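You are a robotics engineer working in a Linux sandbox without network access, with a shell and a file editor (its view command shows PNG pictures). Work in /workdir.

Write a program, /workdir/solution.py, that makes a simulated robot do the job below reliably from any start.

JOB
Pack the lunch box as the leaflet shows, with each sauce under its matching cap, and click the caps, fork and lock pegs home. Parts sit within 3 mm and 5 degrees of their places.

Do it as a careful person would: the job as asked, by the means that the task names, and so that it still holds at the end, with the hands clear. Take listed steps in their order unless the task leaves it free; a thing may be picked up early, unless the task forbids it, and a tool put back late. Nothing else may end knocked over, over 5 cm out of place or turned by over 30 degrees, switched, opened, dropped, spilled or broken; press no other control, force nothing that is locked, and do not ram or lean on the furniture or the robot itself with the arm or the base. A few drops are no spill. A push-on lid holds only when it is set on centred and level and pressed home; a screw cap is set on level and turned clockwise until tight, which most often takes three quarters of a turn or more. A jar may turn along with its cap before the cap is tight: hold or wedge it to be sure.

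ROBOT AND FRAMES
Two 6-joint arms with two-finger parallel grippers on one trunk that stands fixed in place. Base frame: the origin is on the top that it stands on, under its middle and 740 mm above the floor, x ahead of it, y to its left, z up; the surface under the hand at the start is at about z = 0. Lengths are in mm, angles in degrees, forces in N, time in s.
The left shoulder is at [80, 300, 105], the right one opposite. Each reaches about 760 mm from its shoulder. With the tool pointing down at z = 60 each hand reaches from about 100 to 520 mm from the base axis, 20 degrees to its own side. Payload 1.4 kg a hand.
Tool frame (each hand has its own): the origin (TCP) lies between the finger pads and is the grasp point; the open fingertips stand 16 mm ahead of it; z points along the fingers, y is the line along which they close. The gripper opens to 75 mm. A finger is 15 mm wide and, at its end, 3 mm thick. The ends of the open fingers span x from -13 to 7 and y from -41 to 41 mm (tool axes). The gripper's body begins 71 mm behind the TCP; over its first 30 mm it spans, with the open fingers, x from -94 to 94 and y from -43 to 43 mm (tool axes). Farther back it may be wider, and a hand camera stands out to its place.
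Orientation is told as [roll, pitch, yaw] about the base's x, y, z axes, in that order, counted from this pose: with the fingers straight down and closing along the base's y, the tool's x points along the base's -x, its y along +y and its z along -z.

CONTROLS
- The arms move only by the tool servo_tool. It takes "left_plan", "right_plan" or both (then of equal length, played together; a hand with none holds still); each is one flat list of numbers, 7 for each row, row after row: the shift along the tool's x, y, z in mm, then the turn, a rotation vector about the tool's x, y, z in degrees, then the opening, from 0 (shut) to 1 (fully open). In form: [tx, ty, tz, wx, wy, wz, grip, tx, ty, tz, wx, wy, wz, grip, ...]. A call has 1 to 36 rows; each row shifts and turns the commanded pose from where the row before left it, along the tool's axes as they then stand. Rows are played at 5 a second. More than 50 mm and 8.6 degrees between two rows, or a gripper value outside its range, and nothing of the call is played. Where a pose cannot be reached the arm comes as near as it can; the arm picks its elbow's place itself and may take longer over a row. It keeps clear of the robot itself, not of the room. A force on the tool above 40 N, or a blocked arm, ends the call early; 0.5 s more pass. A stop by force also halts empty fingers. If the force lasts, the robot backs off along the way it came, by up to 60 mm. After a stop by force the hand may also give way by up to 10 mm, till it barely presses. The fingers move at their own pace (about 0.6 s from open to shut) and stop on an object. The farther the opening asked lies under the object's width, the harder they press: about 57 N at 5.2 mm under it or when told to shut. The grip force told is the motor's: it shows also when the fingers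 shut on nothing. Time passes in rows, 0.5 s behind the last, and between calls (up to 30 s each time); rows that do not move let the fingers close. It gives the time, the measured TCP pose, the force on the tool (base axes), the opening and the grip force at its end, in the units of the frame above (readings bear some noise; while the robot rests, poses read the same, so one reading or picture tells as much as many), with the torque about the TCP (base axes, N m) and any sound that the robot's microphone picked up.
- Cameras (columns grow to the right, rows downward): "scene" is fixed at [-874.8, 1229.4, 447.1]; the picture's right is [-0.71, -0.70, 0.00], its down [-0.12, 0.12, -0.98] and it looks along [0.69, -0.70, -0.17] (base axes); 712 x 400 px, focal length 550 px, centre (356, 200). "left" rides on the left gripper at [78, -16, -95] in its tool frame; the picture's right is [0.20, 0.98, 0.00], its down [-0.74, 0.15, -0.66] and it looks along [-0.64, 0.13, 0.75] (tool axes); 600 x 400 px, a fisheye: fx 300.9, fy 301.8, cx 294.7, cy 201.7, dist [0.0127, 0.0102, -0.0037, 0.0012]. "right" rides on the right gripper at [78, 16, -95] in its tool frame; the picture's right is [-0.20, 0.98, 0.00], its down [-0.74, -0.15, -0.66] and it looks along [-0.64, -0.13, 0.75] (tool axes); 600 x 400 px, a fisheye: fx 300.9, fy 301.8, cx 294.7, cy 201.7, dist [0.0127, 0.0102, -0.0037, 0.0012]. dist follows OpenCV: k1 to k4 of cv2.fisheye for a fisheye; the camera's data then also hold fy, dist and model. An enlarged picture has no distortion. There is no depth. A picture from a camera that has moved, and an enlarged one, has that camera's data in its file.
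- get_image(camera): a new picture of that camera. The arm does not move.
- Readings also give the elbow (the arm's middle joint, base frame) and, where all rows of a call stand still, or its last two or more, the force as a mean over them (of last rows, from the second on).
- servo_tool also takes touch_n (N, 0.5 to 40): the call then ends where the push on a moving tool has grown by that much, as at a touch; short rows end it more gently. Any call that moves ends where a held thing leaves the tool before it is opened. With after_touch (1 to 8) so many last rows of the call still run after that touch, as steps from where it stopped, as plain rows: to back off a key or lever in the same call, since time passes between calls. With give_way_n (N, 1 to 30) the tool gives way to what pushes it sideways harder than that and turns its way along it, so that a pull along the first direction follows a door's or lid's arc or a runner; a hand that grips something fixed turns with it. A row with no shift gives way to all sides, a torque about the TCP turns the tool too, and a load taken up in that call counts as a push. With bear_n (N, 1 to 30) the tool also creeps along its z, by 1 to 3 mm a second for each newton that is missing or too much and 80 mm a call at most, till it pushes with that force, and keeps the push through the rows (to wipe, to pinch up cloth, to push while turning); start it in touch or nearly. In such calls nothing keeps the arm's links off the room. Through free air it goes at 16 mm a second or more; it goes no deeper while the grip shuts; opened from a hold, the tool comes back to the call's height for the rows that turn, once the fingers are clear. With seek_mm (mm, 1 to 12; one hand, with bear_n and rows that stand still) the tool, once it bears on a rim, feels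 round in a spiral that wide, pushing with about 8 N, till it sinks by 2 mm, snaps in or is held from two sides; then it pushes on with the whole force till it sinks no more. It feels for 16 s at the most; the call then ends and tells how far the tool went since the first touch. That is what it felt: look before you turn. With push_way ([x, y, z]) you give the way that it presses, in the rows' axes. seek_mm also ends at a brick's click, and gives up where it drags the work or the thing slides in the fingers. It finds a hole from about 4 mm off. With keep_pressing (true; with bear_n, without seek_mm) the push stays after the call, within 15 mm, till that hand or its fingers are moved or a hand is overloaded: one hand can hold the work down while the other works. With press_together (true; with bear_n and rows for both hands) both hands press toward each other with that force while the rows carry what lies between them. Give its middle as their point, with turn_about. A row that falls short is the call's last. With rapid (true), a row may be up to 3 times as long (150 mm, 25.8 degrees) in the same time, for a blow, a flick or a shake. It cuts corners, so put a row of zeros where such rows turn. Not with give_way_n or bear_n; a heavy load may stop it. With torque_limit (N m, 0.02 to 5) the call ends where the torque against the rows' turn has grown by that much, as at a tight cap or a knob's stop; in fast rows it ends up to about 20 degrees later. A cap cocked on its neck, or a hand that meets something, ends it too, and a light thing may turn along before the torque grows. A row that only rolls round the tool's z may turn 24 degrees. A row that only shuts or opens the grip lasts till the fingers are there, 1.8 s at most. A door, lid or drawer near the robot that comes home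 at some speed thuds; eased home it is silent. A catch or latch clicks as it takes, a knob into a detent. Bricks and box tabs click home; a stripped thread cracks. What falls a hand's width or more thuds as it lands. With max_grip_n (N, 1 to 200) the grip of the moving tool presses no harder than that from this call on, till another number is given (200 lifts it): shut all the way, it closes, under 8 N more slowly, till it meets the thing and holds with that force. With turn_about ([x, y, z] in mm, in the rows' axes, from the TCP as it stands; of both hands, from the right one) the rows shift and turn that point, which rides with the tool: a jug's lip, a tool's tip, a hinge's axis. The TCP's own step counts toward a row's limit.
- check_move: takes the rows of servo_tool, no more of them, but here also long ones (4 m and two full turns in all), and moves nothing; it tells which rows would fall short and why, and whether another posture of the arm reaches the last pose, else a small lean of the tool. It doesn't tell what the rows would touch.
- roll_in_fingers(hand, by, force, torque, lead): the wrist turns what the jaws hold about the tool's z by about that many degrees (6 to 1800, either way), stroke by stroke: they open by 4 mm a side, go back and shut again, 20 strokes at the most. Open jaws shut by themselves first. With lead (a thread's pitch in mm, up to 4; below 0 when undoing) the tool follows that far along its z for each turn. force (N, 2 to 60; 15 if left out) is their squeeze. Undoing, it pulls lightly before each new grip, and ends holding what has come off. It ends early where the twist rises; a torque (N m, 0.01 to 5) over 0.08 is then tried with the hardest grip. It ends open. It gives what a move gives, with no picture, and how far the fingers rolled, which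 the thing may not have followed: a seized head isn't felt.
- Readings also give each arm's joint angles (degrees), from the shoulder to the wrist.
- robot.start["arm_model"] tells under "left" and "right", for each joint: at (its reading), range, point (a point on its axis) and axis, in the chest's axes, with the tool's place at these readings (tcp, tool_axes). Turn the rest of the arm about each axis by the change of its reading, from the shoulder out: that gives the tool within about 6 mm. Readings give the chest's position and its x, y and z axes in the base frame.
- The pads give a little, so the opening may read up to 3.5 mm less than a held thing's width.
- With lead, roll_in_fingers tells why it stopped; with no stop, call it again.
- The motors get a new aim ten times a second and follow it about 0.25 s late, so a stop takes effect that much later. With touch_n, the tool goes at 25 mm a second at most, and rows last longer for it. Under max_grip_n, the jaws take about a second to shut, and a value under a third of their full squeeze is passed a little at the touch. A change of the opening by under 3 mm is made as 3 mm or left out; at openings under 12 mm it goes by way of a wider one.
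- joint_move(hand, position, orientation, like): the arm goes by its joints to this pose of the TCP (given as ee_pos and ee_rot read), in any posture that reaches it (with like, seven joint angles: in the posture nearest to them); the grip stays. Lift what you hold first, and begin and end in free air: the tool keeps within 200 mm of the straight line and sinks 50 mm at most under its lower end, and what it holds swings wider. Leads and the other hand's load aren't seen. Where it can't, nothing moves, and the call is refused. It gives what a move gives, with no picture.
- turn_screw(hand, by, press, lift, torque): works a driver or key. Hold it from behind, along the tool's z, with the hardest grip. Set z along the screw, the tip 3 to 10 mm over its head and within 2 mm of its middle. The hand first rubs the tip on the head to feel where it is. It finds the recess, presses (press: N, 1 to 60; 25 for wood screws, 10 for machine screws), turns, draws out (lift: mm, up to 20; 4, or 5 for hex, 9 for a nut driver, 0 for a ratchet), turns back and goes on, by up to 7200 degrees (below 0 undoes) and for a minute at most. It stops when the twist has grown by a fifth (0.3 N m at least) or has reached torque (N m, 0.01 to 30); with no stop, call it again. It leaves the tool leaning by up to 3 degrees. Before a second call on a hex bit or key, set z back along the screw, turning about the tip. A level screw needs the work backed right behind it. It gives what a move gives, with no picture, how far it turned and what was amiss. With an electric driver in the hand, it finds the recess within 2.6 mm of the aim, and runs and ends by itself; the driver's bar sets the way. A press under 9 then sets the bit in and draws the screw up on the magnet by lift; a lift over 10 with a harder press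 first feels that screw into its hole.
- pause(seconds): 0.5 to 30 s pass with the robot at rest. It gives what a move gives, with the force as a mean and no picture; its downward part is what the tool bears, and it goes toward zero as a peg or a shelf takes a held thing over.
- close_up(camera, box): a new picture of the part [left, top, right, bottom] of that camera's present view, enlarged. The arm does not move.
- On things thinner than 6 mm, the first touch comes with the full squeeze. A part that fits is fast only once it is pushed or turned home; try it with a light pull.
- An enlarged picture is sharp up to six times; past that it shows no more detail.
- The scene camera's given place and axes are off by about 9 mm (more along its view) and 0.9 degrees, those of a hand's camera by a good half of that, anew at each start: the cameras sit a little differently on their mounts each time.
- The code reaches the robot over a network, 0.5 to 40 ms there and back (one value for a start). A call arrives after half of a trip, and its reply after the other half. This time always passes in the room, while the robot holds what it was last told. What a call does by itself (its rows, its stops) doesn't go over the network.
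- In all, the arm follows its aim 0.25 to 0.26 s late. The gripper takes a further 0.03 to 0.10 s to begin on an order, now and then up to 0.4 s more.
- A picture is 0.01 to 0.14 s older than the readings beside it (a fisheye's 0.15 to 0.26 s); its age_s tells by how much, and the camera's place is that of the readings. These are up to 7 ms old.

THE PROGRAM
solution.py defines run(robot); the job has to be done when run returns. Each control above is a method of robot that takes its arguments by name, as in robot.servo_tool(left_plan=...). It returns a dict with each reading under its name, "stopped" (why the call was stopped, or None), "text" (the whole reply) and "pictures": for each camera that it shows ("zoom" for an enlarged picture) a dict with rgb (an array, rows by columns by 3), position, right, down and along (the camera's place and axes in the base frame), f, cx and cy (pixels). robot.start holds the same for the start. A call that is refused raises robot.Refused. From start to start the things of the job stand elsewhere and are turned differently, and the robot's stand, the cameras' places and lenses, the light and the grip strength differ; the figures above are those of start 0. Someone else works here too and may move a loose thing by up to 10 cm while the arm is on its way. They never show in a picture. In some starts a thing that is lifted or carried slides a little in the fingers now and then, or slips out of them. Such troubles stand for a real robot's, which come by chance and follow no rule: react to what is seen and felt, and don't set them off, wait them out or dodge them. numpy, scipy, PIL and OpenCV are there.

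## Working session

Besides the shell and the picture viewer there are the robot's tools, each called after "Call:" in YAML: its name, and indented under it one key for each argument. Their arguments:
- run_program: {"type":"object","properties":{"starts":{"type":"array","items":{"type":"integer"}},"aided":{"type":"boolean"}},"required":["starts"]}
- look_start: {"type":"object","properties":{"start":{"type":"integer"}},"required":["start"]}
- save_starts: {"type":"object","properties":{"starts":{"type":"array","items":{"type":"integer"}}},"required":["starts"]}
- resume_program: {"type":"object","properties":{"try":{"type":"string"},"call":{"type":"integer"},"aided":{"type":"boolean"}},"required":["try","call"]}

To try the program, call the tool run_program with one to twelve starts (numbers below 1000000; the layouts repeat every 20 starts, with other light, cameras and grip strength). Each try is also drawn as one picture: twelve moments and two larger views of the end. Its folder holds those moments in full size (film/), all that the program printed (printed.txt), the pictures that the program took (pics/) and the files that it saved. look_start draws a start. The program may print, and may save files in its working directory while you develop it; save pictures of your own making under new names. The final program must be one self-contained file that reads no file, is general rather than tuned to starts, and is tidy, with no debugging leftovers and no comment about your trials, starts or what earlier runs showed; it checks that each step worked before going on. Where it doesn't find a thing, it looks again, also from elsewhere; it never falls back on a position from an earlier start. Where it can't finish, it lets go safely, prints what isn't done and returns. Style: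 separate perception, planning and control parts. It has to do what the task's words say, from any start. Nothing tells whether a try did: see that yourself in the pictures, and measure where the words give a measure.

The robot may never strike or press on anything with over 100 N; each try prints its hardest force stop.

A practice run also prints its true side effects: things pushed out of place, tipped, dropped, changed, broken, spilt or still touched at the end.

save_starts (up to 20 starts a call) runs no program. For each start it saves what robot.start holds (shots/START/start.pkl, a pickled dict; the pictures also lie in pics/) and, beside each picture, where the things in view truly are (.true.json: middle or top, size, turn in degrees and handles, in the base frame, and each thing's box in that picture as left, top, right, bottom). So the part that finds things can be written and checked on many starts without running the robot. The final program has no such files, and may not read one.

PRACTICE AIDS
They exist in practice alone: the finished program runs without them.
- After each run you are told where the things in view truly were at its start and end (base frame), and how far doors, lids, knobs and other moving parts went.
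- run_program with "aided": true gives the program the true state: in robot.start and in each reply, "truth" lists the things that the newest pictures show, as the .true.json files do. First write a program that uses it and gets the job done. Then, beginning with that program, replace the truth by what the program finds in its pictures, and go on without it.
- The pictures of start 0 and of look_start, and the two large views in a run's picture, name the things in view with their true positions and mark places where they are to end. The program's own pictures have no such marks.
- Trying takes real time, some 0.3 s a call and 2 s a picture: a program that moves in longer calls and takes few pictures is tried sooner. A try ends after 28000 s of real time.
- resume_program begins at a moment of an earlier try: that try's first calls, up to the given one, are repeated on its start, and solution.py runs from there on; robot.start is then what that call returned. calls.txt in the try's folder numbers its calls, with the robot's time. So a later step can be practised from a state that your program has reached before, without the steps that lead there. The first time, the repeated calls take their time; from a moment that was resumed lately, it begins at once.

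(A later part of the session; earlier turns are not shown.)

```bash
cd /workdir && cat src/e_plan.py src/f_control.py
```

```text
# ======================================================================================
# Planning
# ======================================================================================

PAD = pose((0, 0, 10))  # the middle of the pads' contact, in the tool's axes
LEANS = (0, 6, 12, 18, -6)
MAST = (Shape([lathe([(65, 0), (65, 600)])]), np.eye(4))


@dataclass(eq=False)
class Step:
    """How one part is held and where the leaflet puts it."""
    kind: Kind
    hand: str
    grip: tuple  # where the pads take it, in its own axes
    width: float
    squeeze: float
    onto: Kind
    seat: np.ndarray  # its final pose, in the axes of what it goes onto
    guide: float  # how far above its seat it first comes between guides
    push: float = 0.0  # the force that clicks it home
    tilts: tuple = (0,)  # turns about its length at which it may be set down
    part: Thing = None
    host: Thing = None


def leaflet_steps(ring_colours):
    """The leaflet's steps in order, for a box whose three rings are marked with these colours."""
    steps = [Step(ICE_PACK, "left", (0, 0, 12), 30, 25, BOX, flat_pose(0, 42, 4), 6, tilts=(0, 4, 7)),
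             Step(WRAP, "left", (0, 0, 16), 36, 4.5, BOX, flat_pose(0, 42, 20), 2, tilts=(0, 4, 7)),
             Step(LONG_DIVIDER, "left", (0, 0, 45), 12, 30, BOX, flat_pose(0, 5, 4), 62),
             Step(SHORT_DIVIDER, "left", (0, 0, 45), 12, 30, BOX, flat_pose(53, -34.5, 4, 90), 62)]
    steps += [Step(POTS[colour], "left", (0, 0, 35), 36, 12, BOX, flat_pose(*ring, 4), 10)
              for colour, ring in zip(ring_colours, POT_RINGS)]
    steps += [Step(CAPS[colour], "right", (0, 0, 8.5), 41, 15, POTS[colour], flat_pose(0, 0, 35), 9, 15)
              for colour in ring_colours]
    steps += [Step(SHAKER, "left", (0, 0, 41), 21, 15, BOX, flat_pose(75, -36, 4), 12),
              Step(LID, "right", (0, 4, 20), 14, 50, BOX, flat_pose(0, 0, 59), 7),
              Step(FORK, "right", (-7.7, 0, 10), 12, 30, LID, flat_pose(7.7, -42, 12), 7, 15)]
    return steps + [Step(PEG, "left", (0, 0, 22), 18, 30, LID, flat_pose(0, y, -2.5), 13.3, 15) for y in (88, -88)]


def reach_margin(hand, tools):
    """By how many degrees the joints stay inside their ranges at each tool pose."""
    angles = hand.angles_for(tools)
    margins = np.minimum(angles - JOINT_RANGE[:, 0], JOINT_RANGE[:, 1] - angles)
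    margins[..., 2] = np.minimum(margins[..., 2], angles[..., 2] - 25)
    return np.nan_to_num(margins.min(-1), nan=-90)


def clearance(tools, opening, obstacles, enough=6.0):
    """How far the hand stays from the obstacles, (shape, pose) each, at each tool pose."""
    points = hand_points(opening)
    least = np.full(tools.shape[:-2], enough)
    for shape, frame in obstacles:
        relative = inverse(frame) @ tools
        cloud = points @ np.swapaxes(relative[..., :3, :3], -1, -2) + relative[..., None, :3, 3]
        for solid in shape.bulk:
            near = ((cloud > solid.corners.min(0) - enough) & (cloud < solid.corners.max(0) + enough)).all(-1)
            if near.any():
                distances = np.full(near.shape, enough)
                distances[near] = solid.distance(cloud[near])
                least = np.minimum(least, distances.min(-1))
    return least


def merit(margin, room):
    """Rates poses by reach and by room for the fingers; below zero they will not do."""
    by_reach, by_room = np.minimum((margin - 2) / 10, 1.2), np.minimum((room + 1) / 5, 1.2)
    return np.minimum(by_reach, by_room) + 0.1 * (by_reach + by_room)


def lifted(tools, height):
    return pose((0, 0, height)) @ tools


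def spins(kind):
    """The turns about its upright axis that leave a thing of this kind the same."""
    return np.array([flat_pose(0, 0, 0, yaw) for yaw in np.arange(0, 360, kind.period or 15)])


def holds_at(grip, yaws, leans):
    """Tool poses that take a thing at the point grip, in the thing's axes."""
    return np.array([pose(grip, turn((0, 0, yaw)) @ turn((0, -lean, 0))) @ DOWN @ inverse(PAD)
                     for lean in leans for yaw in yaws])


def holds(step):
    return holds_at(step.grip, (0, 180) if step.kind.period == 360 else (0,), LEANS)


def seat_variants(step):
    """The poses, in the host's axes, at which the part may be let go."""
    half = np.abs(step.kind.shape.corners[:, 1]).max() * (step.kind is not WRAP)
    return np.array([step.seat @ pose((0, 0, half * np.sin(np.radians(tilt))), turn((tilt, 0, 0))) @ spin
                     for tilt in step.tilts for spin in spins(step.kind)])


def headroom(obstacles):
    """A height at which things pass over all the obstacles."""
    return 10 + max([carry(frame, shape.corners)[:, 2].max() for shape, frame in obstacles] + [50])


def obstacles_near(world, place, *left_out):
    return [(thing.shape, thing.pose) for thing in world.others(*left_out)
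            if np.linalg.norm(thing.pose[:2, 3] - place[:2]) < thing.shape.radius + 100]


def rate_picks(world, step, part_pose, chosen):
    """For each hold, the tool's poses at the part (one for each spin of it) and their merits."""
    obstacles = obstacles_near(world, part_pose[:3, 3], step.part)
    tools = part_pose @ spins(step.kind) @ chosen[:, None]
    hand, lift = world.hands[step.hand], max(headroom(obstacles) - part_pose[2, 3], 45)
    margin = np.minimum(reach_margin(hand, tools), reach_margin(hand, lifted(tools, lift)))
    outward = (tools[..., 0, 3] - 94 * tools[..., 0, 0]).clip(470) - 470
    return tools, merit(margin, clearance(tools, step.width + 12, obstacles + [MAST])) - 0.005 * outward


def rate_places(hand, tools, room, lift):
    return merit(np.minimum(reach_margin(hand, tools), reach_margin(hand, lifted(tools, lift))), room)


def plan_place(world, step, chosen):
    """For each hold, the part's best pose to be let go at (in the host's axes) and its merit."""
    seats, host = seat_variants(step), step.host.pose
    obstacles = obstacles_near(world, (host @ step.seat)[:3, 3], step.part)
    tools = host @ seats @ chosen[:, None]
    merits = rate_places(world.hands[step.hand], tools, clearance(tools, step.width + 5, obstacles + [MAST]),
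                         headroom(obstacles) - (host @ step.seat)[2, 3])
    merits -= 0.01 * np.array([tilt_of(seat) for seat in seats])
    return seats[merits.argmax(1)], merits.max(1)


def plan_pick(world, step):
    """The tool's pose in the part's axes that suits both taking it and setting it down, and its merit."""
    chosen = holds(step)
    tools, picks = rate_picks(world, step, step.part.pose, chosen)
    places = plan_place(world, step, chosen)[1]
    both = np.minimum(picks.max(1), places) + 0.1 * (picks.max(1) + places) - 0.003 * np.abs(chosen[:, 2, 0]) * 57
    best = both.argmax()
    return inverse(step.part.pose) @ tools[best, picks[best].argmax()], min(picks[best].max(), places[best])


def box_is_clear(world, box, frames, gap=12.0):
    """Whether the box keeps clear of everything around it at each of these poses."""
    rim = level(np.r_[np.linspace(rounded(-95, 95, -75, 75, 10), np.roll(rounded(-95, 95, -75, 75, 10), 1, 0), 8).reshape(-1, 2),
                      rounded(-15, 15, -99, 99, 0)], 8)
    around = [(thing.shape, thing.pose) for thing in world.others(box) if thing.parent is None] + [MAST]
    clear = np.ones(len(frames), bool)
    for shape, there in around:
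        relative = inverse(there) @ frames
        cloud = rim @ np.swapaxes(relative[:, :2, :3], 1, 2) + relative[:, None, :2, 3]
        beyond = np.maximum(shape.corners[:, :2].min(0) - cloud, cloud - shape.corners[:, :2].max(0))
        clear &= np.linalg.norm(beyond.clip(0), axis=-1).min(1) > gap
    return clear


def rate_box_poses(world, steps, todo, frames):
    """For each pose of the box, the merit of the hardest step that is still to do."""
    placed, worst, total = {BOX: np.eye(4)}, np.full(len(frames), np.inf), 0
    obstacles = [(BOX.shape, np.eye(4))]
    for step in steps:
        host = placed[step.onto]
        if step in todo and step.part.found:
            chosen, hand = holds(step), world.hands[step.hand]
            picks = rate_picks(world, step, step.part.pose, chosen)[1].max(1)
            tools = host @ seat_variants(step) @ chosen[:, None]
            room = clearance(tools, step.width + 5, obstacles)
            hold, seat = np.nonzero(room >= min(room.max() - 2, 3))
            merits = rate_places(hand, frames[:, None] @ tools[hold, seat], room[hold, seat],
                                 headroom(obstacles) - (host @ step.seat)[2, 3])
            merits = np.minimum(merits, picks[hold]).max(1)
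            worst, total = np.minimum(worst, merits), total + merits
        placed[step.kind] = host @ step.seat
        obstacles.append((step.kind.shape, host @ step.seat))
    return worst + 0.3 * total / len(todo)


def plan_box_pose(world, box, steps, todo):
    """Where the box should stand for both arms to reach into it."""
    frames = np.array([flat_pose(x, y, 0, yaw) for x in range(190, 291, 20) for y in range(-80, 121, 20)
                       for yaw in range(0, 360, 15)])
    frames = frames[box_is_clear(world, box, frames, 18)]
    if not len(frames):
        return box.pose
    turns = np.abs([wrap(yaw_of(frame) - yaw_of(box.pose)) for frame in frames])
    return frames[(rate_box_poses(world, steps, todo, frames) - 0.0003 * turns).argmax()]


def slide(start, goal):
    """Poses on the table from start to goal, close together."""
    turned = wrap(yaw_of(goal) - yaw_of(start))
    count = int(max(np.linalg.norm(goal[:2, 3] - start[:2, 3]) / 10, abs(turned) / 4)) + 1
    return [flat_pose(*(start[:2, 3] + share * (goal[:2, 3] - start[:2, 3])), 0, yaw_of(start) + share * turned)
            for share in np.linspace(0, 1, count + 1)[1:]]


def plan_box_path(world, box, goal):
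    """A way for the box to its goal; it is turned at a place where there is room for that."""
    start, best = box.pose, None
    spots = [goal[:2, 3], start[:2, 3]] + [(x, y) for x in (210, 250, 290, 330) for y in range(-120, 121, 20)]
    for spot in spots:
        before, after = flat_pose(*spot, 0, yaw_of(start)), flat_pose(*spot, 0, yaw_of(goal))
        path = np.array(slide(start, before) + slide(before, after) + slide(after, goal))
        cost = len(path) + 30 * (~box_is_clear(world, box, path)).sum() + 0.05 * max(spot[0] - 250, 0)
        if best is None or cost < best[0]:
            best = cost, path
    return best[1]


def plan_drag(world, box, path):
    """The hand, its hold on the box's wall, and the part of the path that it can take the box along."""
    grips = [((x, s * 73.5, 57), 0) for x in (-55, -35, 35, 60) for s in BOTH]
    grips += [((s * 93.5, y, 57), 90) for y in (-25, 35) for s in BOTH]
    chosen = np.concatenate([holds_at(grip, (yaw, yaw + 180), (0, 12)) for grip, yaw in grips])
    room = clearance(box.pose @ chosen, 20, obstacles_near(world, box.pose[:3, 3]))
    options = []
    for hand in world.hands.values():
        tools = np.r_[box.pose[None], path][:, None] @ chosen
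        margin = np.minimum(reach_margin(hand, tools), reach_margin(hand, lifted(tools, 40)))
        fine = (margin > 6) & (hand.side * tools[..., 1, 3] > -130)
        steps = np.cumprod(fine, axis=0).sum(0) - 1
        options += [(count + 0.1 * min(margin[:count + 1, i].min(), 20) + 0.5 * room[i], hand.name, chosen[i], path[:count])
                    for i, count in enumerate(steps) if count > 0 and room[i] > 2]
    return max(options, key=lambda option: option[0])[1:] if options else None


def plan_view(hand, target, distance=230.0, avoid=()):
    """A tool pose from which the camera has target clear of the fingers, and not from the yaws to avoid."""
    aim = camera_mount(hand.side)[:3, 3] + np.array([-0.38, 0.1 * hand.side, 0.92]) * distance
    options = [(yaw, lean) for yaw in range(-180, 180, 15) for lean in (-10, 0, 10, 20, 30, 40)]
    tools = np.array([pose(target, turn((0, 0, yaw)) @ turn((0, -lean, 0))) @ DOWN @ pose(-aim) for yaw, lean in options])
    tools[:, 2, 3] = np.maximum(tools[:, 2, 3], 125)
    yaws, leans = np.array(options).T
    reach = np.linalg.norm(tools[:, :2, 3] - shoulder(hand.side)[:2], axis=1)
    merits = np.minimum(reach_margin(hand, tools), 8) - 0.08 * np.abs(leans) - 0.2 * (170 - reach).clip(0)
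    merits -= 0.02 * np.abs(np.nan_to_num(hand.angles_for(tools)[:, 5])) + 0.2 * (tools[:, 0, 3] - 400).clip(0)
    for yaw in avoid:
        merits -= 6 * (np.abs(wrap(yaws - yaw)) < 50)
    return tools[merits.argmax()], yaws[merits.argmax()]


def straight(start, goal, count):
    change = six_of(inverse(start) @ goal)
    return np.array([start @ pose_of(share * change) for share in np.linspace(0, 1, count + 1)[1:]])


def plan_travel(hand, goal, height):
    """Tool poses that rise to height as far as the arm can, swing over and come down on goal."""
    start, first, last = hand.tool.pose, hand.joints.angles, hand.angles_for(goal)
    count = int(np.abs(last - first).max() / 2) + 2
    tools = np.array([hand.tool_at(angles) for angles in np.linspace(first, last, count)])
    lowest = np.linspace(start[2, 3], goal[2, 3], count)
    for tool, low in zip(tools, lowest):
        tool[2, 3] = max(height, low)
        while tool[2, 3] > low and reach_margin(hand, tool) < 3:
            tool[2, 3] = max(tool[2, 3] - 3, low)
    return np.r_[straight(start, tools[0], 10), tools[1:], straight(tools[-1], goal, 10)]


# ======================================================================================
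# Control
# ======================================================================================

FRICTION = np.array([0.29, 0.55, 0.45, 0.25, 0.27, 0.3])  # how far each joint trails its aim, degrees
STIFFNESS = np.array([1.4, 1.4, 1.4, 0.175, 0.175, 0.175])  # N m for each degree beyond that
MOST_ROWS = 36


class Trouble(Exception):
    """Something did not go as planned."""


class Arm:
    """Moves one soft arm to true poses, aiming ahead of its joints' friction and sag."""

    def __init__(self, robot, world, name):
        self.robot, self.world, self.name, self.hand = robot, world, name, world.hands[name]
        self.aim, self.sag = self.hand.joints.angles.copy(), np.zeros(6)
        self.opening, self.squeeze, self.reply = FULL_OPENING, 200.0, robot.start

    @property
    def pose(self):
        return self.hand.tool.pose

    def send(self, aims, rest):
        """Plays one row for each set of joint aims, then rows at rest. Tells whether all were played."""
        frames = [chain(self.hand.side, angles)[0] for angles in [self.aim, *aims]]
        rows = [six_of(inverse(a) @ b) for a, b in zip(frames, frames[1:])] + [np.zeros(6)] * rest
        rows = np.c_[np.array(rows), np.full(len(rows), self.opening / FULL_OPENING)]
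        heard = ""
        for first in range(0, len(rows), MOST_ROWS):
            plan = {f"{self.name}_plan": rows[first:first + MOST_ROWS].ravel().tolist()}
            self.reply = self.robot.servo_tool(**plan, max_grip_n=float(self.squeeze))
            for hand in self.world.hands.values():
                hand.read(self.reply)
            heard += self.reply["text"]
            self.clicked = "click" in heard
            if self.reply["stopped"] or "out of reach" in self.reply["text"]:
                self.aim = self.hand.joints.angles + self.sag
                return False
        self.aim = aims[-1] if len(aims) else self.aim
        return True

    def follow(self, tools, pace, rest=2, free=True):
        """Takes the tool along these poses at pace mm a row. In free air it learns the arm's sag."""
        now = self.hand.joints.angles
        path = np.r_[now[None], self.hand.angles_for(np.asarray(tools))]
        if np.isnan(path).any():
            raise Trouble(f"the {self.name} arm cannot reach")
        path = path.clip(JOINT_RANGE[:, 0] + 1, JOINT_RANGE[:, 1] - 1)
        places = np.array([chain(self.hand.side, angles)[0][:3, 3] for angles in path])
        turns = np.abs(np.diff(path, axis=0))
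        lengths = np.maximum(np.linalg.norm(np.diff(places, axis=0), axis=1) / pace, turns.sum(1) / min(pace / 2, 6))
        lengths = np.r_[0, np.cumsum(lengths + 1e-6)]
        count = int(1.1 * lengths[-1]) + 1 + 2 * (lengths[-1] > 2)
        speeds = np.minimum(np.minimum(np.arange(count) + 1, count - np.arange(count)), 2.5)
        at = np.cumsum(speeds) / speeds.sum() * lengths[-1]
        path = np.array([np.interp(at, lengths, joint) for joint in path.T]).T
        path = np.where(np.abs(path - now).max(0) < 0.05, now, path)
        drag, aims = np.clip((self.aim - now - self.sag) / FRICTION, -1, 1), []
        for before, angles in zip(np.r_[now[None], path], path):
            drag = np.clip(drag + (angles - before) / 0.1, -1, 1)
            aims.append(angles + self.sag + FRICTION * drag)
        if self.send(aims, rest) and free:
            self.sag = np.clip(self.sag + 0.7 * np.clip(path[-1] - self.hand.joints.angles, -1.5, 1.5), -5, 5)

    def glide(self, goal, pace=15.0, rest=2, free=True):
        self.follow(straight(self.pose, goal, 8), pace, rest, free)

    def travel(self, goal, height):
        self.follow(plan_travel(self.hand, goal, height), 30.0, 3)

    def settle(self, goal, within=0.6, tries=5, point=PAD):
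        """Corrects the tool's pose until a point that it carries is within so many mm of where goal has it."""
        for _ in range(tries):
            miss = six_of(inverse(goal @ point) @ self.pose @ point)
            if np.linalg.norm(miss[:3] * (1, 1, 0.5)) < within and np.abs(miss[3:]).max() < 0.7 * within:
                break
            self.glide(goal, 6.0, 1)

    def grip(self, opening, squeeze=None, rest=2):
        self.opening, self.squeeze = min(opening, FULL_OPENING), squeeze or self.squeeze
        self.send([], rest)

    def press(self, force, point=PAD, rows=6):
        """Leans on what the tool touches with this force (base axes), through a point that it carries."""
        now = self.hand.joints.angles
        tool, joints = chain(self.hand.side, now)
        at = (tool @ point)[:3, 3]
        torques = np.array([frame[:3, :3] @ axis @ np.cross((at - frame[:3, 3]) / 1000, force) for frame, axis in joints])
        aim = now + self.sag + torques / STIFFNESS + FRICTION * np.clip(torques / STIFFNESS / FRICTION, -1, 1)
        rows = max(rows, int(np.abs(aim - self.aim).sum() / 4) + 1)
        self.send(np.linspace(self.aim, aim, rows + 1)[1:], 3)

    def picture(self):
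        return View(self.robot.get_image(camera=self.name)["pictures"][self.name], self.hand.gains)
```

```bash
cd /workdir && cat src/g_job.py; cat dev/record.py; cat dev/lib.py
```

```text
# ======================================================================================
# The job
# ======================================================================================

NUDGED = (0.7, 0.7, 0, 0, 0, 0.4)  # doubt that the box gains when something is put into it
PUSHED = (6, 6, 0.3, 0.3, 0.3, 4)  # doubt about a standing thing that is not quite where it was
GRIPPED = (1, 0.5, 1, 0.7, 1.5, 0.7)  # doubt about a part in the fingers, in the tool's axes
CARRIED = (0.3, 0.1, 0.3, 0.2, 0.5, 0.2)
SLID = (5, 1, 5, 2, 8, 2)
SEATED = (1.5, 1.5, 1.5, 1.5, 1.5, 1)


class Packer:
    """Finds the things, brings the box within reach of both arms and works through the leaflet."""

    def __init__(self, robot):
        self.world = World(robot.start)
        self.arms = {name: Arm(robot, self.world, name) for name in SIDES}
        self.box, self.steps, self.done, self.at_work = self.world.add(BOX), [], [], None

    # ---- Moving about ----

    def height(self, arm):
        """The height at which the tool, and what it holds, passes over everything."""
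        held = [thing for thing in self.world.others() if thing.parent is arm.hand.tool]
        below = max([arm.pose[2, 3] - thing.pose[2, 3] for thing in held] + [22])
        return max(headroom([(thing.shape, thing.pose) for thing in self.world.others(*held)]), 76) + below

    def use(self, name):
        """Gives the middle of the table to one arm; the other goes to its own side."""
        if self.at_work and self.at_work.name != name:
            self.park(self.at_work)
        self.at_work = self.arms[name]
        return self.at_work

    def park(self, arm):
        arm.travel(flat_pose(240, 310 * arm.hand.side, 155) @ DOWN, self.height(arm))

    def view_of(self, arm, target, yaws, distance=230.0):
        """A picture of target, from another side than those in the list yaws."""
        tool, yaw = plan_view(arm.hand, np.asarray(target, float), distance, yaws)
        yaws.append(yaw)
        arm.opening = FULL_OPENING
        arm.travel(tool, self.height(arm))
        return arm.picture()

    # ---- Finding things ----

    def calibrate(self, arm):
        self.park(arm)
        for opening in (FULL_OPENING, 42, 14):
            arm.grip(opening, rest=3)
            self.world.see_fingers(arm.hand, arm.picture())

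    def survey_box(self, arm, colours):
        """Looks at the box from several sides, which also shows the arm's errors. Gives the rings' colours."""
        yaws, sightings = [], 0
        for x, y in [(310, 0), (300, 70), (300, -70), (380, 0), (230, 0), (310, 0), (310, 0)]:
            target = self.box.pose[:3, 3] + (0, 0, 40) if self.box.found else (x, y, 40)
            view = self.view_of(arm, target, yaws, 250)
            if self.observe(arm, view, self.box, target, 220):
                sightings += 1
                colours = colours or self.world.read_marks(arm.hand, view, self.box)
            if sightings >= 3 and colours:
                break
        return colours

    def survey(self, arm, things):
        """Looks over the arm's side of the table until the things are found."""
        yaws = []
        for count, (x, y) in enumerate([(270, 310), (380, 300), (280, 220), (290, 420), (390, 190), (400, 420), (200, 310)]):
            target = (x, y * arm.hand.side, 20)
            view = self.view_of(arm, target, yaws[-1:], 250)
            for thing in things:
                if thing.found:
                    seen = self.world.see(arm.hand, view, thing)
                    thing.found = seen.good() or seen.length < seen.support * 2 * thing.shape.radius or seen.support == 0 == seen.surprise
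                if not thing.found:
                    self.world.search(arm.hand, view, thing, target, 220)
            if count and all(thing.found for thing in things):
                break

    def observe(self, arm, view, thing, middle=None, radius=135):
        """Updates a standing thing from a picture, searching for it if it has been moved."""
        if thing.found and self.world.see(arm.hand, view, thing, (PUSHED,)).good():
            return True
        return self.world.search(arm.hand, view, thing, thing.pose[:3, 3] if middle is None else middle, radius)

    def find(self, arm, thing):
        """Looks for a lost thing where it last was, and then all around."""
        yaws, last = [], thing.pose[:3, 3] * (1, 1, 0) + (0, 0, 25)
        around = [(x, y * arm.hand.side, 25) for y in (300, 130, -20, 430) for x in (250, 380)]
        for target in ([last, last] if last[:2].any() else []) + around:
            if self.observe(arm, self.view_of(arm, target, yaws[-1:]), thing, target, 200):
                return
        raise Trouble(f"the {thing.name} was not found")

    # ---- Bringing the box within reach ----

    def bring_box(self, todo):
        goal = plan_box_pose(self.world, self.box, self.steps, todo)
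        for _ in range(7):
            miss = six_of(inverse(goal) @ self.box.pose)
            print('box', self.box.pose[:2, 3].round(), round(yaw_of(self.box.pose)), 'goal', goal[:2, 3], round(yaw_of(goal)))
            if np.linalg.norm(miss[:2]) < 14 and abs(miss[5]) < 7:
                return
            plan = plan_drag(self.world, self.box, plan_box_path(self.world, self.box, goal))
            if plan is None:
                return
            self.drag(self.use(plan[0]), *plan[1:])

    def drag(self, arm, hold, path):
        """Pinches the box's wall and slides the box along the path."""
        box = self.box
        if not self.approach(arm, box, hold, 24):
            return self.find(arm, box)
        arm.grip(0, 40)
        start = box.pose
        hold = inverse(start) @ arm.pose
        arm.follow(lifted(np.r_[start[None], path] @ hold, 4), 14, 1, free=False)
        arm.glide(path[-1] @ hold, 6, 2, free=False)
        arm.glide(arm.pose, rest=1, free=False)
        arm.grip(24)
        there = arm.pose @ inverse(hold)
        box.reset(None, flat_pose(*there[:2, 3], 0, yaw_of(there)), (5, 5, 0.2, 0.1, 0.1, 3))
        arm.glide(lifted(arm.pose, 28), rest=0)
        arm.opening = FULL_OPENING
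        arm.glide(lifted(arm.pose, 14), rest=3)
        if not self.observe(arm, arm.picture(), box):
            self.find(arm, box)

    # ---- Taking a part ----

    def approach(self, arm, thing, hold, opening):
        """Brings the open fingers round a thing, looking on the way. False if it is not where it was."""
        planned = thing.pose
        arm.opening = FULL_OPENING
        arm.travel(lifted(planned @ hold, 42), self.height(arm))
        for rise in (22, 0):
            if not self.observe(arm, arm.picture(), thing):
                return False
            moved = six_of(inverse(planned) @ thing.pose)
            if np.linalg.norm(moved[:3]) > 15 or abs(moved[5]) > 10:
                return False
            arm.opening = opening
            if rise:
                arm.glide(lifted(thing.pose @ hold, rise), 10, 3)
        arm.settle(lifted(thing.pose @ hold, 20), 1.0)
        arm.glide(lifted(thing.pose @ hold, 5), 8, 1)
        arm.glide(thing.pose @ hold, 4, 1)
        arm.settle(thing.pose @ hold, 0.8, 3)
        return True

    def check_hold(self, arm, step):
        if abs(arm.hand.opening - step.width) > 6:
            step.part.attach(None)
            step.part.found = False
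            raise Trouble(f"the {step.part.name} is not in the fingers")

    def pick(self, arm, step):
        part = step.part
        for _ in range(4):
            if not part.found:
                self.find(arm, part)
            hold, rating = plan_pick(self.world, step)
            if self.approach(arm, part, hold, step.width + 12):
                break
        else:
            raise Trouble(f"the {part.name} could not be approached")
        miss = six_of(inverse(hold @ PAD) @ inverse(part.pose) @ arm.pose @ PAD)
        arm.grip(0, step.squeeze)
        print(f'{part.name}: merit {rating:.2f} yaw {yaw_of(arm.pose @ DOWN):.0f} lean {tilt_of(arm.pose @ DOWN):.0f} miss', miss.round(1), 'width', arm.hand.opening)
        self.check_hold(arm, step)
        part.reset(arm.hand.tool, inverse(hold @ PAD @ pose_of(miss * (1, 0, 1, 0, 1, 0)) @ inverse(PAD)), np.zeros(6))
        part.loosen(GRIPPED, arm.pose @ PAD)
        arm.glide(lifted(arm.pose, 25), 8, 0, free=False)
        self.check_hold(arm, step)

    # ---- Putting it in ----

    def watch(self, arm, step):
        """Looks at the held part and at what it goes onto."""
        self.check_hold(arm, step)
        view, part = arm.picture(), step.part
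        part.loosen(CARRIED, arm.pose @ PAD)
        held = self.world.see(arm.hand, view, part, (SLID, arm.pose @ PAD))
        box = self.world.see(arm.hand, view, self.box, (PUSHED,))
        if step.host is not self.box:
            self.world.see(arm.hand, view, step.host)
        sd = np.sqrt(np.diag(self.world.belief.between(step.host, part)[1]))
        print(f'   see {held.support:.2f}/{held.length:.0f} {box.support:.2f}/{box.length:.0f} chg', held.change.round(1), 'off', six_of(inverse(step.host.pose @ self.seat) @ part.pose).round(1), 'sd', sd.round(1))

    def place(self, arm, step):
        part = step.part
        seats, ratings = plan_place(self.world, step, inverse(part.local)[None])
        self.seat = seats[0]

        def tool(rise):
            return lifted(step.host.pose @ seats[0] @ inverse(part.local), rise)

        def offset():
            return six_of(inverse(step.host.pose @ seats[0]) @ part.pose)

        obstacles = obstacles_near(self.world, tool(0)[:3, 3], part)
        clear = headroom(obstacles) - (step.host.pose @ step.seat)[2, 3]
        arm.travel(tool(clear), self.height(arm))
        self.watch(arm, step)
        arm.settle(tool(clear - 2), 1.0, point=part.local)
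        for attempt in range(4):
            gate = step.guide + 4
            self.lower(arm, tool, gate)
            for _ in range(3):
                arm.grip(0, rest=2)
                self.watch(arm, step)
                if np.linalg.norm(offset()[:2]) < 0.7 and np.abs(offset()[3:5]).max() < 1:
                    break
                arm.settle(tool(gate), 0.5, point=part.local)
            self.lower(arm, tool, -2)
            print('   down', offset().round(1), arm.reply[arm.name + '_force'])
            if offset()[2] < (step.guide - 1 if step.push else 2):
                break
            arm.glide(tool(gate + 4), 8, 2, free=False)
            self.box.loosen(NUDGED)
        if step.push:
            for force in (0.6 * step.push, step.push, 1.5 * step.push):
                arm.press(np.array([0, 0, -force]), part.local)
                print('   press', force, offset().round(1), arm.reply[arm.name + '_force'], arm.clicked)
                if arm.clicked:
                    break
        arm.glide(arm.pose, rest=1, free=False)
        arm.grip(step.width + 6)
        spin = max(spins(step.kind), key=lambda spin: np.trace(inverse(step.seat @ spin) @ seats[0]))
        part.reset(step.host, step.seat @ spin, SEATED if step.kind.period else np.multiply(SEATED, (1, 1, 1, 1, 1, 0)))
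        self.box.loosen(NUDGED)
        arm.glide(lifted(arm.pose, max(self.height(arm) - arm.pose[2, 3] - 8, 25)), 10, 0, free=False)
        arm.opening = FULL_OPENING
        arm.glide(lifted(arm.pose, 8), 10, 3)
        view = arm.picture()
        self.world.see(arm.hand, view, self.box, (PUSHED,))
        seen = self.world.see(arm.hand, view, part, (2 * np.array(SEATED),))
        print(f'   set {seen.support:.2f}/{seen.length:.0f}', six_of(inverse(step.seat @ spin) @ part.local).round(1))

    def lower(self, arm, tool, rise):
        """Lowers the held part in short moves to so far above its seat, or until something stops it."""
        now = arm.pose[2, 3] - tool(0)[2, 3]
        for aim in np.linspace(now, rise, int(abs(now - rise) / 9) + 2)[1:]:
            arm.glide(tool(aim), 5, 1, free=aim > 1)
            if arm.pose[2, 3] - tool(aim)[2, 3] > 4:
                break

    # ---- The whole ----

    def prepare(self):
        colours = None
        for arm in self.arms.values():
            self.calibrate(arm)
        for name in SIDES:
            colours = self.survey_box(self.use(name), colours)
        if not colours:
            raise Trouble("the open box with its marked rings was not found")
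        self.steps, things = leaflet_steps(colours), {BOX: self.box}
        for step in self.steps:
            step.part, step.host = self.world.add(step.kind), things[step.onto]
            things[step.kind] = step.part
        for name in reversed(SIDES):
            parts = sorted((step.part for step in self.steps if step.hand == name), key=lambda part: -part.shape.radius)
            self.survey(self.use(name), [self.world.add(TRAY)] + parts)
        print(colours, 'missing', [thing.name for thing in self.world.things if not thing.found])

    def pack(self):
        self.prepare()
        self.bring_box(self.steps)
        for step in self.steps:
            arm = self.use(step.hand)
            self.pick(arm, step)
            self.place(arm, step)
        self.park(self.at_work)


def run(robot):
    Packer(robot).pack()


# ---- development recorder ----
import pickle, traceback, time
LOG = []
class Recorder:
    def __init__(self, robot):
        self._r = robot; self.start = robot.start; self.Refused = robot.Refused; self.n = 0
        self._log('start', {}, robot.start)
    def _log(self, name, kw, r):
        s = dict(r); s['pictures'] = {c: {k: v for k, v in p.items() if k != 'rgb'} for c, p in (r.get('pictures') or {}).items()}
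        LOG.append((name, kw, s))
    def __getattr__(self, name):
        def call(**kw):
            r = getattr(self._r, name)(**kw); self._log(name, kw, r); return r
        return call
NOTES = []
def note(*a, **k): NOTES.append((len(LOG) - 1, a, k))
_sight = World.sight
def sight(self, hand, view, thing):
    m = _sight(self, hand, view, thing); cam = inverse(hand.camera.pose)
    note('sight', thing.name, hand=hand.name, frame=cam @ thing.pose, change=m.change, prior=m.prior, spread=m.spread, support=m.support, length=m.length, surprise=m.surprise,
         found=thing.found, held=thing.parent in [h.tool for h in self.hands.values()], gains=hand.gains, camera=hand.camera.pose,
         hands=[(h.opening, cam @ h.tool.pose) for h in self.hands.values()], others=[(t.name, cam @ t.pose) for t in self.others(thing)])
    return m
World.sight = sight
_send = Arm.send
def send(self, aims, rest):
    ok = _send(self, aims, rest)
    note('send', self.name, aim=self.aim.copy(), q=self.hand.joints.angles.copy(), sag=self.sag.copy(), pose=self.pose, ok=ok); return ok
Arm.send = send
_run = run
def run(robot):
    try: _run(Recorder(robot))
    except Exception: traceback.print_exc(); print(traceback.format_exc()[-1500:])
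    finally: pickle.dump((LOG, NOTES), open('log.pkl', 'wb'))
np.set_printoptions(suppress=True, linewidth=200)
import sys,pickle,json,time,glob
for _f in sorted(glob.glob('/workdir/src/[a-z]_*.py')):
    exec(compile(open(_f).read(),_f,'exec'))
from PIL import Image
from scipy.optimize import least_squares
np.set_printoptions(precision=2,suppress=True,linewidth=200)
def overlay(view,sets,scale=1):
    im=cv2.resize(view.rgb.clip(0,255).astype(np.uint8),None,fx=scale,fy=scale,interpolation=cv2.INTER_CUBIC)
    for px,col in sets:
        for u,v in px:
            if abs(u)<5000 and abs(v)<5000: cv2.circle(im,(int(((u+.5)*scale-.5)*16),int(((v+.5)*scale-.5)*16)),14,col,-1,cv2.LINE_AA,4)
    return im
def sheet(ims,cols,out='/workdir/pics/m.png',scale=1):
    h=max(i.shape[0] for i in ims);w=max(i.shape[1] for i in ims)
    W=np.zeros((h*((len(ims)+cols-1)//cols),w*cols,3),np.uint8)
    for k,i in enumerate(ims): W[h*(k//cols):h*(k//cols)+i.shape[0],w*(k%cols):w*(k%cols)+i.shape[1]]=i
    if scale!=1: W=cv2.resize(W,None,fx=scale,fy=scale,interpolation=cv2.INTER_AREA)
    Image.fromarray(W).save(out)
def show(view,solids,T,others=(),scale=1):
    c=Contour(view,solids,T,others)
    if not len(c.points): return overlay(view,[],scale)
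    o,w=c.borders(view,3);ok=((abs(o)<2.5*np.hypot(.3,.12*c.scale)[:,None])&(w>.15)).any(1)
    return overlay(view,[(c.pixels[~ok],(255,0,255)),(c.pixels[ok],(255,255,0))],scale)
def shape_rates(view,c,S,S2,T):
    """pixel shift of contour c when solids S become S2 (same corner order)"""
    out=np.zeros(len(c.points));S=S.looks;S2=S2.looks
    for i,(a,b) in enumerate(zip(S,S2)):
        m=c.owners==i
        if not m.any() or np.allclose(a.corners,b.corners): continue
        if not hasattr(c,'loc'): c.loc={}
        if i not in c.loc:
            A,B=a.corners[a.edges[:,0]],a.corners[a.edges[:,1]];P=c.points[m][:,None]
            t=(((P-A)*(B-A)).sum(2)/((B-A)**2).sum(1)).clip(0,1)
            e=np.linalg.norm(A+t[...,None]*(B-A)-P,axis=2).argmin(1);c.loc[i]=(a.edges[e],t[np.arange(len(e)),e][:,None])
        e,t=c.loc[i]
        Q=b.corners[e[:,0]]*(1-t)+b.corners[e[:,1]]*t
        out[m]=((view.pixels(carry(T,Q))-c.pixels[m])*c.normals[m]).sum(1)
    return out
def bundle(V,model,d,free,reaches=(6,4,3,3),sig={},verbose=True):
    """V: dicts with view, id (shared pose), T via poses[id] @ v.get('L'); prior (T0, cov); others(v)"""
    d=dict(d);d0=dict(d);nf=len(free);groups={}
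    for v in V: groups.setdefault(v.get('id',id(v)),[]).append(v)
    for reach in reaches:
        blocks=[];cache={}
        for g in groups.values():
            R=[];Y=[];W=[]
            for v in g:
                key=v.get('key',0)
                if key not in cache: cache[key]=(model(d,v),[model({**d,k:d[k]+.05},v) for k in free])
                S,S2=cache[key];T=v['T'];w=v['view'];c=Contour(w,S,T,v.get('others',()))
                if len(c.points)<5: continue
                o,wt=c.borders(w,reach);k=(wt*np.exp(-.5*(o/reach*1.5)**2)).argmax(1);n=np.arange(len(k))
                J=slopes(lambda x:(w.pixels(carry(T@pose_of(x),c.points))*c.normals).sum(1),6)
                Js=np.array([shape_rates(w,c,S,s,T)/.05 for s in S2]).reshape(nf,len(n)).T
                R.append(np.c_[J,Js]);Y.append(o[n,k]);W.append(ramp(wt[n,k],.1,.5))
            if not R: continue
            T0,cov=g[0].get('prior',(g[0]['T'],np.eye(6)*100))
            blocks.append([np.concatenate(R),np.concatenate(Y),np.concatenate(W),np.linalg.inv(cov),six_of(inverse(g[0]['T'])@T0),g,np.zeros(6)])
        x=np.zeros(nf);pw=np.array([1/sig.get(k,3.)**2 for k in free])
        for _ in range(8):
            H=np.diag(pw);b=pw*[d0[k]-d[k] for k in free];keep=[];E=[]
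            for R,Y,W,Pi,m,g,p in blocks:
                e=Y-R@np.r_[p,x];ww=W/(1+(e/max(.35,reach/6))**2);E.append(e[W>.5])
                A=(R.T*ww)@R;y=(R.T*ww)@Y;A[:6,:6]+=Pi;y[:6]+=Pi@m
                Ai=np.linalg.inv(A[:6,:6]);H=H+A[6:,6:]-A[6:,:6]@Ai@A[:6,6:];b=b+y[6:]-A[6:,:6]@Ai@y[:6];keep.append((Ai,A[:6,6:],y[:6]))
            x=np.linalg.solve(H,b) if nf else x
            for bl,(Ai,B,y) in zip(blocks,keep): bl[6]=Ai@(y-B@x)
        for bl in blocks:
            for v in bl[5]: v['T']=v['T']@pose_of(bl[6])
        for k,s in zip(free,x): d[k]+=s
    E=np.concatenate(E);sd=np.sqrt(np.diag(np.linalg.inv(H))) if nf else []
    if verbose: print('n',len(E),'med',np.median(abs(E)).round(3),'p90',np.percentile(abs(E),90).round(2),' '.join(f'{k}={d[k]:.2f}({s:.2f})' for k,s in zip(free,sd)))
    return d
def nominal(h): return camera_mount(SIDES[h])
def cam_cov(T,sig):
    """covariance of thing-frame perturbation from camera-frame sigmas"""
    A=slopes(lambda x:six_of(inverse(T)@pose_of(x)@T),6)
    return A@np.diag(np.square(sig))@A.T
def items(run):
    from base import ik,rpy_to_R
    L=pickle.load(open(f'/workdir/runs/{run}/log.pkl','rb'));out=[];last=None;cmd={}
    tr={t['name']:t for t in L[0][2]['truth']}
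    for n,k,r in L:
        if n=='servo_tool': cmd['left' if 'left_plan' in k else 'right']=k['cmd']
        if 'left_ee_pos' in r: last=r
        if 'tag' in k:
            h=k['camera'];p=list(r['pictures'].values())[0]
            out.append(dict(hand=h,tag=k['tag'],pic=p,rd=last,qc=ik(h,*cmd[h]),q=ik(h,last[h+'_ee_pos'],rpy_to_R(last[h+'_ee_rot']))))
    return out,tr
```

```bash
cd /workdir && ls runs/013_start0 runs/013_start0/pics | head -80; cat runs/013_start0/printed.txt; tail -30 runs/013_start0/calls.txt; cat dev/s2.py; cat dev/mont.py
```

```text
runs/013_start0:
calls.txt
film
film.png
log.pkl
pics
printed.txt
solution.py

runs/013_start0/pics:
000_left.json
000_left.png
000_right.json
000_right.png
000_scene.json
000_scene.png
004_left.json
004_left.png
006_left.json
006_left.png
008_left.json
008_left.png
012_right.json
012_right.png
014_right.json
014_right.png
016_right.json
016_right.png
019_left.json
019_left.png
022_left.json
022_left.png
026_left.json
026_left.png
032_right.json
032_right.png
035_right.json
035_right.png
039_right.json
039_right.png
044_right.json
044_right.png
047_right.json
047_right.png
051_left.json
051_left.png
054_left.json
054_left.png
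057_left.json
057_left.png
060_left.json
060_left.png
063_left.json
063_left.png
066_left.json
066_left.png
069_left.json
069_left.png
073_left.json
073_left.png
075_left.json
075_left.png
087_left.json
087_left.png
091_left.json
091_left.png
093_left.json
093_left.png
103_left.json
103_left.png
113_left.json
113_left.png
119_left.json
119_left.png
124_left.json
124_left.png
132_left.json
132_left.png
136_left.json
136_left.png
('red', 'yellow', 'white') missing ['short divider']
box [339.  26.] 96 goal [190.  20.] 90
box [189.  21.] 90 goal [190.  20.] 90
ice pack: merit 0.80 yaw -88 lean 0 miss [ 0.5 -0.4  0.4  0.  -0.1  0.2] width 29.6
   see 0.97/149 0.99/421 chg [-0.4 -0.  -0.   0.6  0.7  0.1] off [ 1.7 -9.2 68.5  0.6  0.9  0.2] sd [0.3 0.2 0.5 0.5 0.5 0.1]
   see 0.92/139 1.00/237 chg [-0.   0.1 -0.3  0.3  0.1  0.1] off [-0.3 -1.7  9.4  0.2  0.3  0.5] sd [0.2 0.2 0.4 0.4 0.4 0.1]
   see 0.89/136 1.00/238 chg [-0.3  0.1  0.2  0.   0.   0.1] off [-1.1 -0.8  9.6  0.1 -0.1  0.2] sd [0.2 0.2 0.4 0.4 0.4 0.1]
   see 0.95/144 0.99/233 chg [ 0.2  0.1 -0.2  0.   0.2  0. ] off [ 0.2 -1.2  8.9 -0.1  0.3  0. ] sd [0.2 0.2 0.4 0.4 0.4 0.1]
   down [-0.3 -0.1 -0.5 -0.1 -0.   0.1] [-0.2, -0.7, 1.9]
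   set 0.73/249 [-0.9  0.7 -0.1 -0.5 -0.5 -0.3]
wrap: merit 1.25 yaw 93 lean 0 miss [-0.2 -0.3 -0.5 -0.1 -0.  -0.4] width 29.4
Traceback (most recent call last):
  File "solution.py", line 1589, in run
    try: _run(Recorder(robot))
         ~~~~^^^^^^^^^^^^^^^^^
  File "solution.py", line 1555, in run
    Packer(robot).pack()
    ~~~~~~~~~~~~~~~~~~^^
  File "solution.py", line 1549, in pack
    self.pick(arm, step)
    ~~~~~~~~~^^^^^^^^^^^
  File "solution.py", line 1447, in pick
    self.check_hold(arm, step)
    ~~~~~~~~~~~~~~~^^^^^^^^^^^
  File "solution.py", line 1432, in check_hold
    raise Trouble(f"the {step.part.name} is not in the fingers")
<run_path>.Trouble: the wrap is not in the fingers
Traceback (most recent call last):
  File "solution.py", line 1589, in run
    try: _run(Recorder(robot))
         ~~~~^^^^^^^^^^^^^^^^^
  File "solution.py", line 1555, in run
    Packer(robot).pack()
    ~~~~~~~~~~~~~~~~~~^^
  File "solution.py", line 1549, in pack
    self.pick(arm, step)
    ~~~~~~~~~^^^^^^^^^^^
  File "solution.py", line 1447, in pick
    self.check_hold(arm, step)
    ~~~~~~~~~~~~~~~^^^^^^^^^^^
  File "solution.py", line 1432, in check_hold
    raise Trouble(f"the {step.part.name} is not in the fingers")
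<run_path>.Trouble: the wrap is not in the fingers

88 272.0 s servo_tool
89 272.9 s servo_tool
90 272.9 s get_image
91 273.9 s servo_tool
92 274.8 s servo_tool
93 275.7 s servo_tool
94 276.6 s servo_tool
95 276.6 s get_image
96 277.6 s servo_tool
97 278.6 s servo_tool
98 279.5 s servo_tool
99 280.4 s servo_tool
100 280.4 s get_image
101 281.4 s servo_tool
102 282.5 s servo_tool
103 283.6 s servo_tool
104 284.5 s servo_tool
105 285.6 s servo_tool
106 287.9 s servo_tool
107 289.2 s servo_tool
108 289.2 s get_image
109 297.1 s servo_tool
110 299.8 s servo_tool
111 299.8 s get_image
112 301.6 s servo_tool
113 301.6 s get_image
114 302.5 s servo_tool
115 303.9 s servo_tool
116 305.0 s servo_tool
117 306.9 s servo_tool
from lib import *
NAMES={'lunch box':BOX,'ice pack':ICE_PACK,'rolled lettuce wrap':WRAP,'long divider':LONG_DIVIDER,'short divider':SHORT_DIVIDER,'ketchup pot':POTS['red'],'mustard pot':POTS['yellow'],'mayo pot':POTS['white'],'mini shaker':SHAKER,'lunch box lid':LID,'red pot cap':CAPS['red'],'yellow pot cap':CAPS['yellow'],'white pot cap':CAPS['white'],'lunch fork':FORK,'lock peg':PEG}
K={'left':[TRAY,ICE_PACK,WRAP,LONG_DIVIDER,SHORT_DIVIDER,*POTS.values(),SHAKER,PEG,PEG],'right':[TRAY,LID,FORK,*CAPS.values()]}
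def drawall(w,hand,view,things,scale=1):
    sets=[]
    for t in things:
        if not t.found: continue
        c=Contour(view,t.shape,inverse(hand.camera.pose)@t.pose,w.hand_shapes(hand.camera)+w.thing_shapes(hand.camera,t))
        if not len(c.points): continue
        o,wt=c.borders(view,3);ok=((abs(o)<2.5*np.hypot(.3,.12*c.scale)[:,None])&(wt>.15)).any(1)
        sets+=[(c.pixels[~ok],(255,0,255)),(c.pixels[ok],(255,255,0))]
    return overlay(view,sets,scale)
if __name__=='__main__':
  ims=[]
  for s in map(int,sys.argv[1:]):
    L=pickle.load(open(f'../runs/011_start{s}/log.pkl','rb'));w=World(L[0][2]);T={h:[w.add(k) for k in K[h]] for h in K}
    tr=L[0][2]['truth'];n={'left':0,'right':0}
    for name,k,r in L:
        if name=='servo_tool':
            for h in w.hands.values(): h.read(r)
        if k.get('tag') in('finger','tray'):
            h=w.hands[k['camera']];view=View(list(r['pictures'].values())[0],h.gains)
            if k['tag']=='finger': w.see_fingers(h,view);continue
            out=[];t0=time.time()
            for t in T[h.name]:
                if t.found: m=w.see(h,view,t);out.append(f'{m.support:.2f}')
                else: out.append('NEW' if w.search(h,view,t,np.array([320,300*h.side]),220) else '-')
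            print(s,h.name,' '.join(out),round(time.time()-t0,1));n[h.name]+=1
            if n[h.name] in(1,4): ims.append(drawall(w,h,view,T[h.name]))
    for t in w.things:
        if t.found:
            e=[(t.pose[:2,3]-x['centre'][:2],wrap(yaw_of(t.pose)-x['yaw'],t.kind.period or 1e-3)) for x in tr if NAMES.get(x['name']) is t.kind]
            if e: e=min(e,key=lambda a:np.linalg.norm(a[0]));print(t.name,e[0].round(0),round(e[1]),end='; ')
    print()
  sheet(ims,4,'/workdir/pics/m2.png',scale=.8)
import sys
from PIL import Image, ImageDraw
def mont(files,cols,out,scale=1.0,rot=False,label=True):
    ims=[Image.open(f).convert('RGB') for f in files]
    if rot: ims=[i.rotate(180) for i in ims]
    w=int(max(i.width for i in ims)*scale);h=int(max(i.height for i in ims)*scale)
    rows=(len(ims)+cols-1)//cols
    W=Image.new('RGB',(w*cols,h*rows))
    for k,i in enumerate(ims):
        i=i.resize((int(i.width*scale),int(i.height*scale)),Image.LANCZOS)
        if label: ImageDraw.Draw(i).text((3,3),files[k].split('/')[-1],fill=(255,0,255))
        W.paste(i,(w*(k%cols),h*(k//cols)))
    W.save(out)
if __name__=='__main__':
    a=sys.argv[1:]
    rot='-r' in a; a=[x for x in a if x!='-r']
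    mont(a[3:],int(a[1]),a[0],float(a[2]),rot)
```

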